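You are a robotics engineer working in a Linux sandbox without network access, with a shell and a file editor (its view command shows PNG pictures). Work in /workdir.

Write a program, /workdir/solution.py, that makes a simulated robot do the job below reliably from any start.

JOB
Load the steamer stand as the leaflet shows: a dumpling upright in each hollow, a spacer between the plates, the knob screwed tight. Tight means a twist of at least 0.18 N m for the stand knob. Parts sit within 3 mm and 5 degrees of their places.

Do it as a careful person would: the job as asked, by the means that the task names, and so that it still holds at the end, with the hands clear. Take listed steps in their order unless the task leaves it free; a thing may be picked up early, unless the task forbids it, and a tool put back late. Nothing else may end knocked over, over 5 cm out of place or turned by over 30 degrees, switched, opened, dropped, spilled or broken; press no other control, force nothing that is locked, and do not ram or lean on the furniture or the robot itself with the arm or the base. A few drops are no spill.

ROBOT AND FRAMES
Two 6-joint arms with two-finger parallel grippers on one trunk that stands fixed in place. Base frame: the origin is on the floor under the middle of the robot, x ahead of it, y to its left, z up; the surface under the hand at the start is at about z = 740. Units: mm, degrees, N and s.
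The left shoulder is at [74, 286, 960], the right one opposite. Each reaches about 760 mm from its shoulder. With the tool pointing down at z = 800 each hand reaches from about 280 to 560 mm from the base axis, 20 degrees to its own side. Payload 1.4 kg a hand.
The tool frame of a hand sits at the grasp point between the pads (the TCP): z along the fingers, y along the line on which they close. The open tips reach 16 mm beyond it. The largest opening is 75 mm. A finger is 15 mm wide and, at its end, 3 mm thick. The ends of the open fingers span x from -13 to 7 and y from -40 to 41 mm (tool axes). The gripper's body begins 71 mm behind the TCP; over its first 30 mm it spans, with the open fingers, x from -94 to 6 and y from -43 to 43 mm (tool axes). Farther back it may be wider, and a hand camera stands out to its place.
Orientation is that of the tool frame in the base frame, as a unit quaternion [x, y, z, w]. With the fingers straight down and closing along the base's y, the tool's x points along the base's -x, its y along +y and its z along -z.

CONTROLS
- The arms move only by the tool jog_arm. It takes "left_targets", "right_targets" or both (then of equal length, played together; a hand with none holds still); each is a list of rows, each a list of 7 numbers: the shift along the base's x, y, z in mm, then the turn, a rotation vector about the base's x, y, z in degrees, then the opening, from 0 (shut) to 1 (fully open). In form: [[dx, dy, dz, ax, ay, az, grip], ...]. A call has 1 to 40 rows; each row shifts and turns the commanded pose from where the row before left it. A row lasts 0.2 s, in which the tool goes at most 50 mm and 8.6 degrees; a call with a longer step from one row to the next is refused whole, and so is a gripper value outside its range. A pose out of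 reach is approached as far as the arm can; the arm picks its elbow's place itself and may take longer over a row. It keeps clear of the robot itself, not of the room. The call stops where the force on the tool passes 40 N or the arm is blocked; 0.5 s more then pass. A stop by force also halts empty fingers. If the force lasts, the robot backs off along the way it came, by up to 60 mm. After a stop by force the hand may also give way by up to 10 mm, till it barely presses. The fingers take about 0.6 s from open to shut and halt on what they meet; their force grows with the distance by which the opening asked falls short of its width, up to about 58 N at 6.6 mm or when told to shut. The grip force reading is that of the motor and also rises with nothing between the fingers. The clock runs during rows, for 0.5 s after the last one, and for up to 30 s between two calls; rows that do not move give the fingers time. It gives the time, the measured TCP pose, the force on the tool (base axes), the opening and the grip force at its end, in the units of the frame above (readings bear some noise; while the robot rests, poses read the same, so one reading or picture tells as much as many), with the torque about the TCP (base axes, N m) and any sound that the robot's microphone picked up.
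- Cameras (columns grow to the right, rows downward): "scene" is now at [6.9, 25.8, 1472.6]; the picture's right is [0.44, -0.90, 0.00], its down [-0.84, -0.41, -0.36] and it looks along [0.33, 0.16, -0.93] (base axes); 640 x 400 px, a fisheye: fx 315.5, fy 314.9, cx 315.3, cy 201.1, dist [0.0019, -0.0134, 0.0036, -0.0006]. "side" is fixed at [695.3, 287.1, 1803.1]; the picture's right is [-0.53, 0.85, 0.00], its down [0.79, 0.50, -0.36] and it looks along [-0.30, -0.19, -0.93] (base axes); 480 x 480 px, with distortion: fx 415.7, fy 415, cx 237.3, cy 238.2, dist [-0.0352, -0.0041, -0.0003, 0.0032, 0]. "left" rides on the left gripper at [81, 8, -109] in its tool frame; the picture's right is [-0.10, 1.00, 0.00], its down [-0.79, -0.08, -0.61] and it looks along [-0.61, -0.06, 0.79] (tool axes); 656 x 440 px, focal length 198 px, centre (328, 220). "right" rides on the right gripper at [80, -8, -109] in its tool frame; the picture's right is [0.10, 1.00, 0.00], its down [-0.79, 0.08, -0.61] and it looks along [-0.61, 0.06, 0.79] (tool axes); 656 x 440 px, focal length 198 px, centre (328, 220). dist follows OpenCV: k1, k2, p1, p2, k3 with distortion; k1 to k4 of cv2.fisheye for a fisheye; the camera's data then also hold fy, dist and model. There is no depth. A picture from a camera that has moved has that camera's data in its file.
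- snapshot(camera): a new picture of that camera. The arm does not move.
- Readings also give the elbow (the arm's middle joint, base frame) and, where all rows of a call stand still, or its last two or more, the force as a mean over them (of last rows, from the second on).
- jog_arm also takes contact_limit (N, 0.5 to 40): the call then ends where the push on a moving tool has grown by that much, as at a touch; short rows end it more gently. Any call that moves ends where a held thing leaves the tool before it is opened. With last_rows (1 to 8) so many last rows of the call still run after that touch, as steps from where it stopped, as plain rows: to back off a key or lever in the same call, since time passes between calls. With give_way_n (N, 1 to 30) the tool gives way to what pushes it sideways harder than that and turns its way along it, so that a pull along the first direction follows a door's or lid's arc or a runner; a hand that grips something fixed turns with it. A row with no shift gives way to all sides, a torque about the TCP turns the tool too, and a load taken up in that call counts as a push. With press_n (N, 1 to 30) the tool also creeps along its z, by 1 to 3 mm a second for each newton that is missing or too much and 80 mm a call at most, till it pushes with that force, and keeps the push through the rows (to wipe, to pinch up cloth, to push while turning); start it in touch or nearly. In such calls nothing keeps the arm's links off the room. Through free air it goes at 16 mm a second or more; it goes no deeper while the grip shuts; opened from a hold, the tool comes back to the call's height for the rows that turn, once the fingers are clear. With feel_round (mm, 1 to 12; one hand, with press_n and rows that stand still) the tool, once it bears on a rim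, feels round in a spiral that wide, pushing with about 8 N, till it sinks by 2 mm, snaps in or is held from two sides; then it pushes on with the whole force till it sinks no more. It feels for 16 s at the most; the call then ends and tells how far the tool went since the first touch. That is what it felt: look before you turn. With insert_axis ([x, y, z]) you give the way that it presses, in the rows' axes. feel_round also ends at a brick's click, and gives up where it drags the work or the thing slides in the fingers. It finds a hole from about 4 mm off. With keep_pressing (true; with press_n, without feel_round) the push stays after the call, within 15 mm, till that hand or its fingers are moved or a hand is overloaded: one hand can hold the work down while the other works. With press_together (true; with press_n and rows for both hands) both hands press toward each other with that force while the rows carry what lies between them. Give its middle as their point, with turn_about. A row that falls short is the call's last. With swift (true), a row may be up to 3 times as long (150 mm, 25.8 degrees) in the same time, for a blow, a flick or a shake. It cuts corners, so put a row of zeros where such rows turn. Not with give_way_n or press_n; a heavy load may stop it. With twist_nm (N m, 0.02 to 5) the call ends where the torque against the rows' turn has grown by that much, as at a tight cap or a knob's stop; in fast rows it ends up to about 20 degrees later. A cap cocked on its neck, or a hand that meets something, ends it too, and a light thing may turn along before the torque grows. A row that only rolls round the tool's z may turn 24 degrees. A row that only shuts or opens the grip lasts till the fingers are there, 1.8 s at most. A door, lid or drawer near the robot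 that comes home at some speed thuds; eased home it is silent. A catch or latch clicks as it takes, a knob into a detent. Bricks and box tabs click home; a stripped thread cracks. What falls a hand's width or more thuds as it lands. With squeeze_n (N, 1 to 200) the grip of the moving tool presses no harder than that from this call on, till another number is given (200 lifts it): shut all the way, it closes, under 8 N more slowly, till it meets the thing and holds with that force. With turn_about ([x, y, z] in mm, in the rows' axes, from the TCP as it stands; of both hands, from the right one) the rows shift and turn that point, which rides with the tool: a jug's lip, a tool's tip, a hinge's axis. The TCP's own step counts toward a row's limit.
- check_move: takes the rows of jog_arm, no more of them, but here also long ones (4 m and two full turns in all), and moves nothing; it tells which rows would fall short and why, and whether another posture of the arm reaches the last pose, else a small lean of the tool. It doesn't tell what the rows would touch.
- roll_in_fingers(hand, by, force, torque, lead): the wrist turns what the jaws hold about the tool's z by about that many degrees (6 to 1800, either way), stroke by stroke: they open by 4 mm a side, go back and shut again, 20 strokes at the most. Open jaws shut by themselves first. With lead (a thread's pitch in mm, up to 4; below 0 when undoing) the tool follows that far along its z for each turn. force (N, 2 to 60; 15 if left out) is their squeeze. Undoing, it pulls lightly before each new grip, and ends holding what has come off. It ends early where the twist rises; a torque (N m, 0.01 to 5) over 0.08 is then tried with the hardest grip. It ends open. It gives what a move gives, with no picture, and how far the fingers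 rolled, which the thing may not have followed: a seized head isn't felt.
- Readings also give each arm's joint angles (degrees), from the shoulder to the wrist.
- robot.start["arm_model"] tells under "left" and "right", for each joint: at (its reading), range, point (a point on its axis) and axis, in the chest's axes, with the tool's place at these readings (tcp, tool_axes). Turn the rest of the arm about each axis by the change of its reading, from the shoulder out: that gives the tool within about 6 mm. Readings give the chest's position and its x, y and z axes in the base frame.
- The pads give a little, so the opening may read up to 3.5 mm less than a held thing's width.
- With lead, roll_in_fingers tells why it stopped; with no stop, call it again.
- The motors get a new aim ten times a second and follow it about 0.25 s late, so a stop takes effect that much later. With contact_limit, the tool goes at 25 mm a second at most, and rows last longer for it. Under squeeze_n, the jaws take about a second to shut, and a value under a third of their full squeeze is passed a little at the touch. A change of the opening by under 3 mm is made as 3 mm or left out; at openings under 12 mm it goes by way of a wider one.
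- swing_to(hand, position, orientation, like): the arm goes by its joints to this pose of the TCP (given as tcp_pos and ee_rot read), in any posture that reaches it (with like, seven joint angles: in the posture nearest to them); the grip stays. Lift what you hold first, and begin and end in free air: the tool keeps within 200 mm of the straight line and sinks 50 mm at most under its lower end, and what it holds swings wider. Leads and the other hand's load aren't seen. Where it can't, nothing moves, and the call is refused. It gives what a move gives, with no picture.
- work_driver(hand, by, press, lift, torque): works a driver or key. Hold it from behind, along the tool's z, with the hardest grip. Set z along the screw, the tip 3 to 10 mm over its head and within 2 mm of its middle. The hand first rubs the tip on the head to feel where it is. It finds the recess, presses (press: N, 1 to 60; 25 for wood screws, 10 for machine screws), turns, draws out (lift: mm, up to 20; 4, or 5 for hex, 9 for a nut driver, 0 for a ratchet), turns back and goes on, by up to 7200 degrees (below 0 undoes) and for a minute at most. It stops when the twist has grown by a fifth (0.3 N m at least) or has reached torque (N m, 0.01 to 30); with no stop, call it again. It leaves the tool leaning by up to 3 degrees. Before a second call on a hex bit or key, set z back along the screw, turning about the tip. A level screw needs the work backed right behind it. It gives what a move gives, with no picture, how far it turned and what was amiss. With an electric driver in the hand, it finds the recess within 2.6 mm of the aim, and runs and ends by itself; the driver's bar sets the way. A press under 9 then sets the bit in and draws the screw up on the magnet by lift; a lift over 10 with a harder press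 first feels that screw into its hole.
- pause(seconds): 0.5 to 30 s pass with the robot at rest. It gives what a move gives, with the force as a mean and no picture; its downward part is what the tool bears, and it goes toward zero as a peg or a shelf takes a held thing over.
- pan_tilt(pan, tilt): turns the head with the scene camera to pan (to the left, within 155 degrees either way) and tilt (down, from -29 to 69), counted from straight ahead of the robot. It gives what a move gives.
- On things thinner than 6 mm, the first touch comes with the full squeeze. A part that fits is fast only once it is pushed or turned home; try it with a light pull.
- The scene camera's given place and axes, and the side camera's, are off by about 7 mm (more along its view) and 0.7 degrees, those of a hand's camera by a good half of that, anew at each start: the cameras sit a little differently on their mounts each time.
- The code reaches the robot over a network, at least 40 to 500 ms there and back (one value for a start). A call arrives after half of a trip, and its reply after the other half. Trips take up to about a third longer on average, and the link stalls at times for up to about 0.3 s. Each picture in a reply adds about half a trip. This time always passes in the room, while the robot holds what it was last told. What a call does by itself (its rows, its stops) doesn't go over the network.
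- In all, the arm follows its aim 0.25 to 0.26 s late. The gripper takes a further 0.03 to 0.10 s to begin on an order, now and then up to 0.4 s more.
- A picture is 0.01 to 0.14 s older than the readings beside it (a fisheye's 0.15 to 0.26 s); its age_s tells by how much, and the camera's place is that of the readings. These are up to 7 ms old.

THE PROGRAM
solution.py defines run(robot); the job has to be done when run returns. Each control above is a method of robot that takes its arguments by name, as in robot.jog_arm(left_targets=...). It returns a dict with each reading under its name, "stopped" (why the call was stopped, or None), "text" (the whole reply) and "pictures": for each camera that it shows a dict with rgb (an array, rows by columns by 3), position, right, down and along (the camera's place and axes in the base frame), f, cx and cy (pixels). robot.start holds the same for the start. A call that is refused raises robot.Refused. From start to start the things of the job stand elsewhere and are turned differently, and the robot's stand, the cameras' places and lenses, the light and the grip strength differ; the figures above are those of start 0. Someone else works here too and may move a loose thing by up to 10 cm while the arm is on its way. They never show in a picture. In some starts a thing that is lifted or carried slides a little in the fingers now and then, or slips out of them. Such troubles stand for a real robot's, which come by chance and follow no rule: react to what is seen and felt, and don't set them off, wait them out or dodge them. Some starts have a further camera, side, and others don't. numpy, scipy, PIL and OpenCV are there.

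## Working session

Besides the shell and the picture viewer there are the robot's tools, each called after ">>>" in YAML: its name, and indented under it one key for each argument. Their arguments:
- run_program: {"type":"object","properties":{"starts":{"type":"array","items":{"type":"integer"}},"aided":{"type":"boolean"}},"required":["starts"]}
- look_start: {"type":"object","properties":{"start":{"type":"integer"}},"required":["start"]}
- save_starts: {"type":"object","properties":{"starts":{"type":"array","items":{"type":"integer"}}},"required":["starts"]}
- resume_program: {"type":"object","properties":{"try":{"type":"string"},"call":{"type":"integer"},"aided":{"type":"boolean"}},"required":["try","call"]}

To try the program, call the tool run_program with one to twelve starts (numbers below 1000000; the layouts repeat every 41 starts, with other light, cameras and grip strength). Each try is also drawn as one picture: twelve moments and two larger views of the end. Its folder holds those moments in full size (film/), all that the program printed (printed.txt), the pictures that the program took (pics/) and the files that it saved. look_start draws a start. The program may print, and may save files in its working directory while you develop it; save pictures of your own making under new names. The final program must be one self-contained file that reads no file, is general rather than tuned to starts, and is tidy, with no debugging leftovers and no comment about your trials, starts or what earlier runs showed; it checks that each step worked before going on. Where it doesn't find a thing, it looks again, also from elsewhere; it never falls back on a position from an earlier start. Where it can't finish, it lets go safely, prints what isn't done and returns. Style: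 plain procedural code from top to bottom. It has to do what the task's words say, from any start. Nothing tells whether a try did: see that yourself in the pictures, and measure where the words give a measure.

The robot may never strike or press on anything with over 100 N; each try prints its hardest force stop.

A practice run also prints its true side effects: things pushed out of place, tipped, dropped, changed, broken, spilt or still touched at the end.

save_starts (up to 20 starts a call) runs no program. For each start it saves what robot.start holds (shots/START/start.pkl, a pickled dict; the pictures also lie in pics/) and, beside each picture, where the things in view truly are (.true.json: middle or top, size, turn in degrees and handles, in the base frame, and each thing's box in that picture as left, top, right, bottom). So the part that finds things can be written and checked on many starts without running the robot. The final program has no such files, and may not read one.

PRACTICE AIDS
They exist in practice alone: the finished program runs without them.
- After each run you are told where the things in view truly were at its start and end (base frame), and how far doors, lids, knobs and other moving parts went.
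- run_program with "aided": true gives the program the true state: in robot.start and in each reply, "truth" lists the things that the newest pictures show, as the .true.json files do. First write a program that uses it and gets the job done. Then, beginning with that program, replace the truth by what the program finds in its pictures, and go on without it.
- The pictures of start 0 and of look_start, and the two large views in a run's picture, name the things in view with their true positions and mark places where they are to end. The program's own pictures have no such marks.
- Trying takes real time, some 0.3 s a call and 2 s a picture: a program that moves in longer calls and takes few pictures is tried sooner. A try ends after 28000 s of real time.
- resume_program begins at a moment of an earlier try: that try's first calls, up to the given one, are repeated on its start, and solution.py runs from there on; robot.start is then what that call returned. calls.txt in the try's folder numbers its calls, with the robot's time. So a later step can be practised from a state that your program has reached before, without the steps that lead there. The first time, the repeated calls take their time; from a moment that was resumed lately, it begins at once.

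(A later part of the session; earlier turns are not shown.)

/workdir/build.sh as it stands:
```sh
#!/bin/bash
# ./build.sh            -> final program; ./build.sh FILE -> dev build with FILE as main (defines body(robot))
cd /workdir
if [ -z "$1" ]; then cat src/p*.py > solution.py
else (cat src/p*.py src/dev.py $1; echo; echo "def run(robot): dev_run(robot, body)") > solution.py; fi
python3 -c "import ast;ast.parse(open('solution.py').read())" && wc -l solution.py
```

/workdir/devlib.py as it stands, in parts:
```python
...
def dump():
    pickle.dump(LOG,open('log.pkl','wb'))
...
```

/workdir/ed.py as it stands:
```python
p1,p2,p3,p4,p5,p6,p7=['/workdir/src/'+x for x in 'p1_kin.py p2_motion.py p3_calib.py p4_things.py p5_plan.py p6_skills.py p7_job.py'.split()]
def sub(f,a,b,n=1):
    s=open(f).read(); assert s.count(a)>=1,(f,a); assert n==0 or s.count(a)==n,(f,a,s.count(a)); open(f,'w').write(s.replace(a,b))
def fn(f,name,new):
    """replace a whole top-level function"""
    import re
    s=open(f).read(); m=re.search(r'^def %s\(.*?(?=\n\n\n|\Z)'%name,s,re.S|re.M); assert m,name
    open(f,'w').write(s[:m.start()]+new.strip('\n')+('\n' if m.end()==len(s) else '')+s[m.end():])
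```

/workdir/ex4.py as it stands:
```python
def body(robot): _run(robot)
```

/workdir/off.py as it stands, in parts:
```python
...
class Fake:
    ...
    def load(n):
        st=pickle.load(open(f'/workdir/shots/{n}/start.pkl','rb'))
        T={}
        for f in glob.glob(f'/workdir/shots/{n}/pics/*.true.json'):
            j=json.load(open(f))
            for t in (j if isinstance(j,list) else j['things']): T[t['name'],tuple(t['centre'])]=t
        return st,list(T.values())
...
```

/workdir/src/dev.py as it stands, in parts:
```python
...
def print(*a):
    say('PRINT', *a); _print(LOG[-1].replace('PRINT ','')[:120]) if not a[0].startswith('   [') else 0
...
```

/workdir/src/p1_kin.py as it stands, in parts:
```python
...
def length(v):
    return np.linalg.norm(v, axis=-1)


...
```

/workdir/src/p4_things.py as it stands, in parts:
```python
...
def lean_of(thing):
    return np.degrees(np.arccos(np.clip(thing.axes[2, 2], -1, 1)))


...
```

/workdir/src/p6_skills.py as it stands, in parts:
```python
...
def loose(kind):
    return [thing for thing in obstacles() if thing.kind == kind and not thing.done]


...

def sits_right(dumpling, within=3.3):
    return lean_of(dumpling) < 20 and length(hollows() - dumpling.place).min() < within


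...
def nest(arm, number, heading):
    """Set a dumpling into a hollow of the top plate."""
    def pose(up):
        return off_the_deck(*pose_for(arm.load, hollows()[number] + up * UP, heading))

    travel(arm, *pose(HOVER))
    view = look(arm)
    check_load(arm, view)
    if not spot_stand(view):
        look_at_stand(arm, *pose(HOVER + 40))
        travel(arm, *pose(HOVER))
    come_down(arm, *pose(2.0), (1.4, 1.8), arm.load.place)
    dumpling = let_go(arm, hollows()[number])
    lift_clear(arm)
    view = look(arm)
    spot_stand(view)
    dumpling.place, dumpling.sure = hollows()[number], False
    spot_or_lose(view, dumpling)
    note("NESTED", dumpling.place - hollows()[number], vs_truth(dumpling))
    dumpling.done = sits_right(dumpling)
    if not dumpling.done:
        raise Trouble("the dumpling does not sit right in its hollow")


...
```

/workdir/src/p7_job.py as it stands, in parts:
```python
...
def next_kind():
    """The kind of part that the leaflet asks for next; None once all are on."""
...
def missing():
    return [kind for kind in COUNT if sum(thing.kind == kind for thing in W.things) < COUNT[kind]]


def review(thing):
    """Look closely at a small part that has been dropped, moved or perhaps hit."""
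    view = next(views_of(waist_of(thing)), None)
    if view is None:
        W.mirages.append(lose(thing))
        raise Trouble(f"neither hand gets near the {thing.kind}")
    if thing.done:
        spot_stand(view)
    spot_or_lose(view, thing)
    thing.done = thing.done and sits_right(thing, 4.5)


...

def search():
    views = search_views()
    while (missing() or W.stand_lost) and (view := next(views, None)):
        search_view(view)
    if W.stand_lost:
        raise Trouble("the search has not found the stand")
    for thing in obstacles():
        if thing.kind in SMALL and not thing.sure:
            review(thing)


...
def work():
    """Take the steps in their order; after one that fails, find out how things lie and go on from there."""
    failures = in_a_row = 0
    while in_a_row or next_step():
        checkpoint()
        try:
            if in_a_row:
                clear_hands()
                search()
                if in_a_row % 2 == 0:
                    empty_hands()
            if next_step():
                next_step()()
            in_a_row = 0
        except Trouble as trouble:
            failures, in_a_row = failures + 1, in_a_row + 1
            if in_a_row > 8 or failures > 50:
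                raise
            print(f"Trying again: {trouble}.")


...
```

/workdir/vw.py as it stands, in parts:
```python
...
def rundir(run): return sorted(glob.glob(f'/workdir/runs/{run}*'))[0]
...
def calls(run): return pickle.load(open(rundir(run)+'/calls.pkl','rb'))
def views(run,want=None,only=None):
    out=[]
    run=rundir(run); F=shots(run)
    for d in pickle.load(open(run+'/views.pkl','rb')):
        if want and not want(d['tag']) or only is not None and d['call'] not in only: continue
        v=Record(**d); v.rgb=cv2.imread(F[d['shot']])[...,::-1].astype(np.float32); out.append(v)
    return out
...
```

View /workdir/v/a.png

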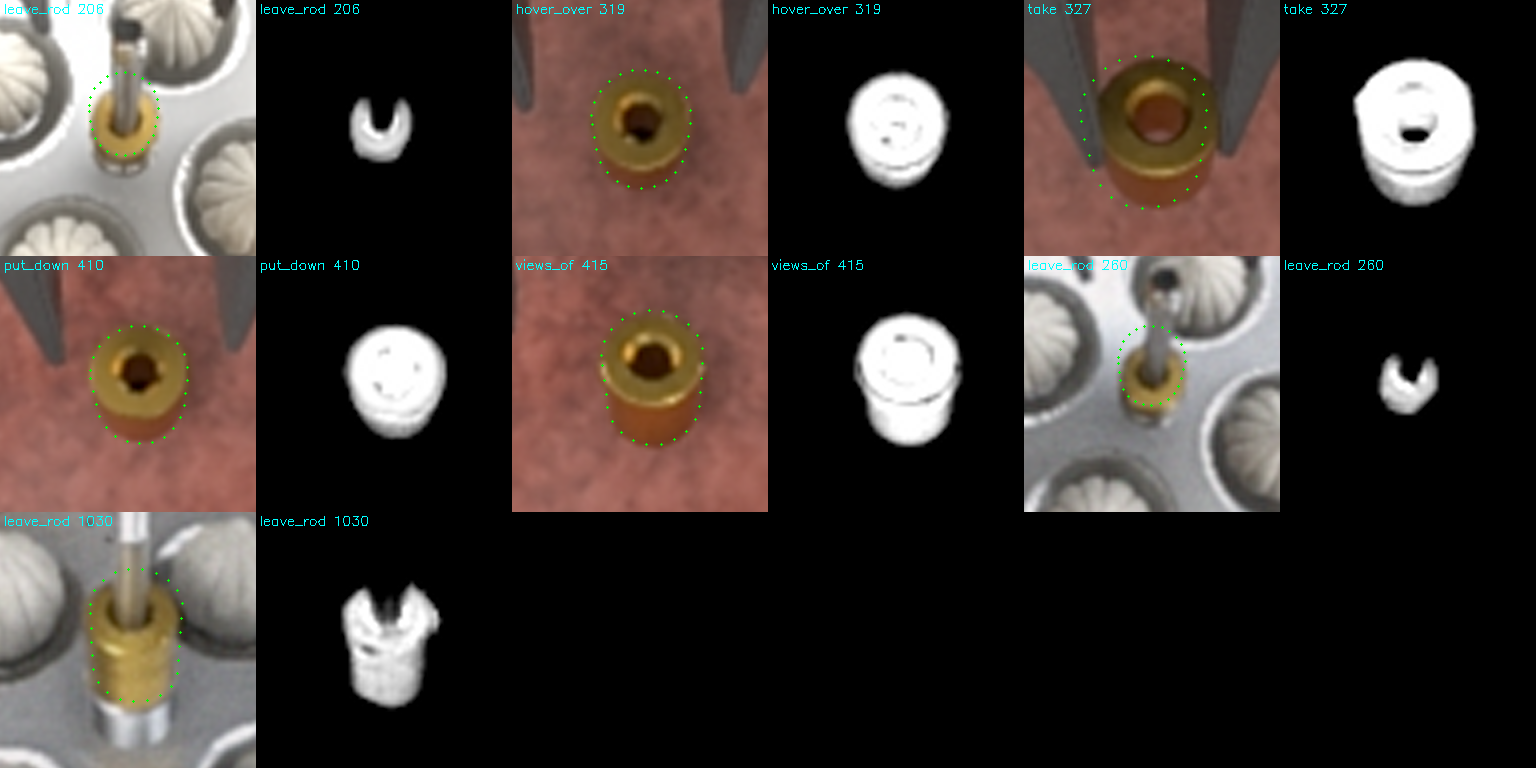

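```bash
cd /workdir && python3 - <<'EOF'
import glob,pickle,collections
for d in sorted(glob.glob('runs/040*'))+sorted(glob.glob('runs/036*')):
    C=pickle.load(open(d+'/calls.pkl','rb'))
    S={}
    for k,kw,r in C[:60]:
        if r!='refused':
            for t in r.get('truth') or []: S.setdefault(t['name'],t['size'])
    print(d[5:],{k.split()[-1]:v for k,v in S.items()})
EOF
for r in runs/040_start* runs/036_start*; do echo -n "$r "; grep -h 'in hand spacer' $r/log.txt | sed 's/ T .*//' | awk '{print $(NF-1)}' | sort -n | uniq -c | sort -rn | head -2 | awk '{printf "%s ",$2}'; grep -h 'spot spacer' $r/log.txt | sed 's/ doubt.*//' | awk '{printf "%s ", $(NF-1)}' | cut -c1-60; echo; done
```

```text
040_start41 {'stand': [124.0, 124.0, 168.0], 'plate': [168.0, 168.0, 28.0], 'dumpling': [38.0, 36.0, 40.0], 'spacer': [22.0, 22.0, 24.0]}
040_start42 {'stand': [124.0, 124.0, 168.0], 'plate': [168.0, 168.0, 28.0], 'dumpling': [38.0, 36.0, 40.0], 'spacer': [22.0, 22.0, 24.0]}
040_start43 {'stand': [124.0, 124.0, 168.0], 'plate': [168.0, 168.0, 28.0], 'dumpling': [38.0, 36.0, 40.0], 'spacer': [22.0, 22.0, 24.0]}
040_start55 {'stand': [124.0, 124.0, 168.0], 'plate': [168.0, 168.0, 28.0], 'dumpling': [38.0, 36.0, 40.0], 'spacer': [22.0, 22.0, 24.0]}
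040_start58 {'stand': [124.0, 124.0, 168.0], 'plate': [168.0, 168.0, 28.0], 'dumpling': [38.0, 36.0, 40.0], 'spacer': [22.0, 22.0, 24.0]}
040_start59 {'stand': [124.0, 124.0, 168.0], 'plate': [168.0, 168.0, 28.0], 'dumpling': [38.0, 36.0, 40.0], 'spacer': [22.0, 22.0, 24.0]}
040_start60 {'stand': [124.0, 124.0, 168.0], 'plate': [168.0, 168.0, 28.0], 'dumpling': [38.0, 36.0, 40.0], 'spacer': [22.0, 22.0, 24.0]}
040_start61 {'stand': [124.0, 124.0, 168.0], 'plate': [168.0, 168.0, 28.0], 'dumpling': [38.0, 36.0, 40.0], 'spacer': [22.0, 22.0, 24.0]}
040_start62 {'stand': [124.0, 124.0, 168.0], 'plate': [168.0, 168.0, 28.0], 'dumpling': [38.0, 36.0, 40.0], 'spacer': [22.0, 22.0, 24.0]}
040_start63 {'stand': [124.0, 124.0, 168.0], 'plate': [168.0, 168.0, 28.0], 'dumpling': [38.0, 36.0, 40.0], 'spacer': [22.0, 22.0, 24.0]}
040_start64 {'stand': [124.0, 124.0, 168.0], 'plate': [168.0, 168.0, 28.0], 'dumpling': [38.0, 36.0, 40.0], 'spacer': [22.0, 22.0, 24.0]}
040_start9 {'stand': [124.0, 124.0, 168.0], 'plate': [168.0, 168.0, 28.0], 'dumpling': [38.0, 36.0, 40.0], 'spacer': [22.0, 22.0, 24.0]}
036_start1 {'stand': [124.0, 124.0, 168.0], 'plate': [168.0, 168.0, 28.0], 'dumpling': [38.0, 36.0, 40.0], 'spacer': [22.0, 22.0, 24.0]}
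036_start14 {'stand': [124.0, 124.0, 168.0], 'plate': [168.0, 168.0, 28.0], 'dumpling': [38.0, 36.0, 40.0], 'spacer': [22.0, 22.0, 24.0]}
036_start18 {'stand': [124.0, 124.0, 168.0], 'plate': [168.0, 168.0, 28.0], 'dumpling': [38.0, 36.0, 40.0], 'spacer': [22.0, 22.0, 24.0]}
036_start19 {'stand': [124.0, 124.0, 168.0], 'plate': [168.0, 168.0, 28.0], 'dumpling': [38.0, 36.0, 40.0], 'spacer': [22.0, 22.0, 24.0]}
036_start2 {'stand': [124.0, 124.0, 168.0], 'plate': [168.0, 168.0, 28.0], 'dumpling': [38.0, 36.0, 40.0], 'spacer': [22.0, 22.0, 24.0]}
036_start21 {'stand': [124.0, 124.0, 168.0], 'plate': [168.0, 168.0, 28.0], 'dumpling': [38.0, 36.0, 40.0], 'spacer': [22.0, 22.0, 24.0]}
036_start22 {'stand': [124.0, 124.0, 168.0], 'plate': [168.0, 168.0, 28.0], 'dumpling': [38.0, 36.0, 40.0], 'spacer': [22.0, 22.0, 24.0]}
036_start9 {'stand': [124.0, 124.0, 168.0], 'plate': [168.0, 168.0, 28.0], 'dumpling': [38.0, 36.0, 40.0], 'spacer': [22.0, 22.0, 24.0]}
runs/040_start41 21.1 19.8 0.91 1.00 0.95 0.81 0.81 1.00 0.89 0.68 0.99 0.76 0.74 0.95 

runs/040_start42 19.9 21.0 1.00 1.00 1.00 0.72 0.69 0.95 0.61 0.90 0.89 0.86 0.97 0.83 

runs/040_start43 19.7 20.0 1.00 1.00 1.00 1.00 0.70 0.88 0.66 0.88 0.71 0.69 0.85 0.89 

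runs/040_start55 19.9 19.7 1.00 1.00 0.97 1.00 1.00 0.96 0.79 0.97 0.93 0.97 1.00 

runs/040_start58 19.8 21.3 1.00 1.00 1.00 0.95 0.94 0.96 

runs/040_start59 20.8 21.0 1.00 1.00 0.91 0.95 0.96 1.00 1.00 1.00 0.85 0.93 1.00 

runs/040_start60 19.8 20.9 1.00 1.00 0.97 1.00 1.00 0.72 0.68 0.90 0.72 0.70 0.91 

runs/040_start61 20.7 21.1 0.95 1.00 1.00 0.94 0.63 0.95 0.94 0.91 0.72 0.91 0.69 0.56 

runs/040_start62 20.6 19.8 1.00 1.00 1.00 1.00 1.00 1.00 

runs/040_start63 21.1 19.8 1.00 1.00 1.00 0.81 0.72 0.90 

runs/040_start64 20.9 21.1 1.00 1.00 0.91 1.00 0.76 0.99 0.00 0.40 0.86 1.00 0.99 0.82 

runs/040_start9 21.2 20.4 0.86 0.98 0.84 0.00 1.00 1.00 1.00 1.00 0.78 0.79 0.74 0.85 

runs/036_start1 19.9 20.7 0.94 1.00 0.34 1.00 1.00 1.00 

runs/036_start14 
runs/036_start18 20.6 19.8 1.00 1.00 

runs/036_start19 19.9 21.1 1.00 1.00 1.00 1.00 0.45 0.75 1.00 1.00 

runs/036_start2 21.4 20.8 1.00 1.00 0.99 0.79 0.78 1.00 0.76 

runs/036_start21 21.1 19.8 0.78 1.00 

runs/036_start22 21.3 19.8 1.00 1.00 1.00 1.00 

runs/036_start9 
```

```bash
cd /workdir && python3 - <<'EOF'
from ed import *
sub(p6,'''    dumpling.done = sits_right(dumpling)
    if not dumpling.done:
''','''    dumpling.done = lean_of(dumpling) < 20
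    if dumpling.done and not sits_right(dumpling, 3.3):
        review(dumpling)
    if not dumpling.done:
''')
sub(p6,"def sits_right(dumpling, within=3.3):","def sits_right(dumpling, within):")
sub(p7,"sits_right(thing, 4.5)","sits_right(thing, 4.0)")
EOF
cat nz4.py; python3 nz4.py 036 040 029 2>&1 | tail -30 | cut -c1-200
```

```text
"""nz4.py RUNS : true offsets (radial, tangential; along, across) of nested dumplings, with the measurements"""
import sys,pickle,glob,re,numpy as np
np.set_printoptions(precision=2,suppress=True,linewidth=200)
vec=lambda s:np.array(s.split(),float)
def cases(names):
  for run in sorted(sum([glob.glob(f'/workdir/runs/{a}*') for a in names if a[0]!='-'],[])):
    try: C=pickle.load(open(run+'/calls.pkl','rb')); L=open(run+'/log.txt').read().split('\n'); VW={d['call']:d for d in pickle.load(open(run+'/views.pkl','rb'))}
    except Exception: continue
    tilt=None; sp=None; down=None; hand=[]; w=0
    for l in L:
        m=re.search(r'FETCH dumpling \[.*?\] (\w+) tilt (\S+)',l)
        if m: arm,tilt=m[1],float(m[2]); hand=[]
        m=re.search(r'\] down \[(.*?)\]',l)
        if m: down=vec(m[1])
        m=re.search(r'spot dumpling (\w+) .* (\d\.\d\d) (\d\.\d\d) (-?\d\.\d\d) doubt (\S+)',l)
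        if m: sp=m.groups()
        m=re.search(r'in hand dumpling (\w+) \[(.*?)\].*\] (\d+\.\d) (\d+\.\d) T',l)
        if m: w=float(m[3]); hand.append(vec(m[2]))
        m=re.match(r'\[(\d+) \d+s\] NESTED \[(.*?)\] T \[(.*?)\]',l)
        if not m or int(m[1])>=len(C) or C[int(m[1])][0]!='snapshot' or int(m[1]) not in VW: continue
        T=C[int(m[1])][2].get('truth') or []; P=[t for t in T if 'plate' in t['name'] and t['centre'][2]>770]; D=[t for t in T if 'dumpling' in t['name']]
        if not P or not D: continue
        p=max(P,key=lambda t:t['centre'][2]); tool=VW[int(m[1])]['tool']
        D=[d for d in D if d['centre'][2]>p['centre'][2]]
        if not D: continue
        d=min(D,key=lambda d:np.linalg.norm(np.array(d['centre'][:2])-tool[0][:2]))
        r=np.array(d['centre'][:2])-p['centre'][:2]; a=np.degrees(np.arctan2(r[1],r[0])); y=p.get('yaw') or 0
        k=y+45*np.round((a-y)/45); e=np.array([np.cos(np.radians(k)),np.sin(np.radians(k))]); off=r-50*e
        ac=tool[1][:2,1]/np.linalg.norm(tool[1][:2,1]); R=np.array([[ac[1],-ac[0]],ac])
        yield dict(run=run.split('/')[-1],call=int(m[1]),arm=arm,tilt=tilt,w=w,off=off,rt=np.array([off@e,off@[-e[1],e[0]]]),R=R,meas=vec(m[2])[:2],down=down,hand=hand,score=float(sp[3]),doubt=float(sp[4]),dz=d['centre'][2]-p['centre'][2],lean=d.get('tilt'),k=(k-y)%90,ptilt=p.get('tilt'),yaw=d.get('yaw'),size=d['size'])
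if __name__=='__main__':
    Z=[c for c in cases(sys.argv[1:]) if c['w']>28 and np.linalg.norm(c['off'])<8 and c['dz']==9]
    g=lambda k:np.array([c[k] for c in Z]); n=np.linalg.norm(g('off'),axis=1)
    print(len(Z),'k',np.unique(g('k')),'radial/tang',g('rt').mean(0),g('rt').std(0),'hist',np.histogram(n,[0,1,1.5,2,2.5,3,3.5,4,9])[0])
    for t in np.unique(g('tilt')):
        B=[c for c in Z if c['tilt']==t]; A=np.array([np.r_[c['R']@c['off'],c['R']@c['meas'],c['R']@(c['off']-c['meas']),c['R']@c['down'][:2],c['R']@(c['off']+c['down'][:2])] for c in B])
        print('tilt',t,len(B),'true|meas|true-meas|down|true+down',A.mean(0),A.std(0))
    for r in np.unique(g('run')):
        B=[c for c in Z if c['run']==r]
        if len(B)>7: A=np.array([c['R']@c['off'] for c in B]); print(r,len(B),A.mean(0),A.std(0),end=' | ')
248 k [45.] radial/tang [-0.01  0.02] [1.39 1.25] hist [48 55 47 54 34 10  0  0]
tilt -12.0 6 true|meas|true-meas|down|true+down [ 0.48  0.13  0.27  0.11  0.21  0.02 -0.16 -0.16  0.32 -0.02] [0.94 1.46 0.67 0.79 0.49 0.98 0.24 0.34 0.96 1.23]
tilt -0.0 154 true|meas|true-meas|down|true+down [ 0.22 -0.11 -0.11 -0.1   0.32 -0.01 -0.25  0.02 -0.04 -0.09] [1.38 1.09 1.17 0.9  1.24 0.82 0.57 0.58 1.35 0.97]
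tilt 12.0 50 true|meas|true-meas|down|true+down [ 0.75  0.34 -0.53  0.29  1.28  0.06 -0.03 -0.05  0.72  0.29] [1.44 0.98 1.1  0.69 1.13 0.69 0.57 0.56 1.3  0.85]
tilt 24.0 27 true|meas|true-meas|down|true+down [ 1.26 -0.05 -0.11  0.4   1.37 -0.45 -0.28 -0.03  0.98 -0.08] [1.28 1.06 1.08 1.02 1.64 0.95 0.59 0.61 1.24 1.16]
tilt 35.0 9 true|meas|true-meas|down|true+down [ 0.49  0.1   0.1   0.68  0.39 -0.58 -0.12 -0.02  0.37  0.08] [1.79 1.46 2.74 1.09 2.91 0.97 0.56 0.5  1.96 1.17]
tilt 45.0 2 true|meas|true-meas|down|true+down [-0.67  0.35  1.36  0.94 -2.03 -0.59  0.51 -0.32 -0.16  0.02] [1.37 0.52 0.43 0.06 0.93 0.46 0.13 0.43 1.5  0.96]
029_start10 10 [ 1.82 -0.03] [0.83 1.01] | 029_start11 10 [ 0.86 -0.67] [0.87 1.01] | 029_start12 12 [ 1.59 -0.03] [0.83 0.77] | 029_start13 11 [1.07 0.3 ] [1.07 0.8 ] | 029_start15 9 [1.18 0.42] [1.2
```

```bash
cd /workdir && python3 nz4.py 036 040 2>&1 | tail -30 | cut -c1-900; ./build.sh ex4.py; mkdir -p bak/s042; cp src/*.py bak/s042/
```

```text
124 k [45.] radial/tang [-0.3  0.1] [1.31 1.17] hist [25 32 23 27 13  4  0  0]
tilt -12.0 1 true|meas|true-meas|down|true+down [-1.21 -1.71 -1.01 -0.28 -0.2  -1.42 -0.09 -0.02 -1.3  -1.73] [0. 0. 0. 0. 0. 0. 0. 0. 0. 0.]
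tilt -0.0 83 true|meas|true-meas|down|true+down [-0.35 -0.01 -0.01 -0.11 -0.35  0.09 -0.33  0.04 -0.68  0.03] [1.26 1.22 1.18 0.97 0.99 0.91 0.59 0.56 1.15 1.06]
tilt 12.0 23 true|meas|true-meas|down|true+down [-0.05  0.45 -0.4   0.19  0.35  0.25 -0.05 -0.02 -0.1   0.42] [1.07 1.05 1.07 0.75 0.6  0.73 0.52 0.59 1.02 0.81]
tilt 24.0 10 true|meas|true-meas|down|true+down [ 0.44 -0.13  0.2   0.36  0.24 -0.49 -0.26  0.14  0.18  0.01] [1.43 1.36 1.22 1.31 1.54 1.36 0.67 0.55 1.31 1.38]
tilt 35.0 5 true|meas|true-meas|down|true+down [-0.33 -0.3   1.38  0.61 -1.71 -0.91 -0.46  0.06 -0.79 -0.24] [1.39 1.32 2.76 1.38 2.2  0.75 0.48 0.38 1.36 0.98]
tilt 45.0 2 true|meas|true-meas|down|true+down [-0.67  0.35  1.36  0.94 -2.03 -0.59  0.51 -0.32 -0.16  0.02] [1.37 0.52 0.43 0.06 0.93 0.46 0.13 0.43 1.5  0.96]
036_start1 10 [-0.46  0.49] [0.83 1.16] | 036_start18 10 [ 0.04 -0.04] [1.13 0.85] | 036_start19 8 [-0.75 -0.84] [1.27 1.28] | 036_start21 8 [-0.99  0.92] [1.12 1.23] | 036_start22 11 [0.48 0.1 ] [1.29 1.08] | 040_start55 9 [-0.43 -0.27] [1.57 0.94] | 
2576 solution.py
```

```bash
cd /workdir && python3 - <<'EOF'
from ed import *
sub(p7,"    failures = in_a_row = 0\n","    failures = in_a_row = in_vain = 0\n")
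sub(p7,'''                search()
                if in_a_row % 2''','''                search()
                in_vain = in_vain + 1 if next_kind() in missing() and not loose(next_kind()) else 0
                if in_a_row % 2''')
sub(p7,"if in_a_row > 8 or failures > 50:","if in_a_row > 8 or in_vain > 2 or failures > 50:")
EOF
./build.sh ex4.py; cp src/*.py bak/s042/
cat > sp1.py <<'EOF'
"""cache of spacer / knob views with truth"""
from g5 import *
import pickle
out=[]
for run in sorted(glob.glob('/workdir/runs/040*')+glob.glob('/workdir/runs/036*')+glob.glob('/workdir/runs/03[789]*')):
    run=run.split('/')[-1]
    try: C=vw.calls(run); D=pickle.load(open(vw.rundir(run)+'/views.pkl','rb'))
    except Exception: continue
    want={}; count={}
    for d in D:
        if d['tag'] not in ('hover_over','views_of','put_down','take','grip','onto_rod','look_at_stand') or d['call']>=len(C) or C[d['call']][0]!='snapshot': continue
        T=[t for t in C[d['call']][2].get('truth') or [] if 'spacer' in t['name'] and length(np.array(t['centre'])-d['tool'][0])<130 and length((np.array(t['centre'])-d['tool'][0])[:2])<(60 if d['tag']=='views_of' else 15)]
        if T and count.get(d['tag'],0)<(5 if T[0]['tilt']<20 else 12): want[d['call']]=T[0]; count[d['tag']]=count.get(d['tag'],0)+1
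    for v in vw.views(run,None,want):
        v.rgb=v.rgb.astype(np.uint8); v.truth=want[v.call]; v.run=run; out.append(vars(v))
    print(run,len(want),flush=True)
pickle.dump(out,open('/workdir/v/spacers.pkl','wb'))
EOF
(python3 sp1.py > v/sp1.log 2>&1 &) ; sleep 1
```

```text
2577 solution.py
```

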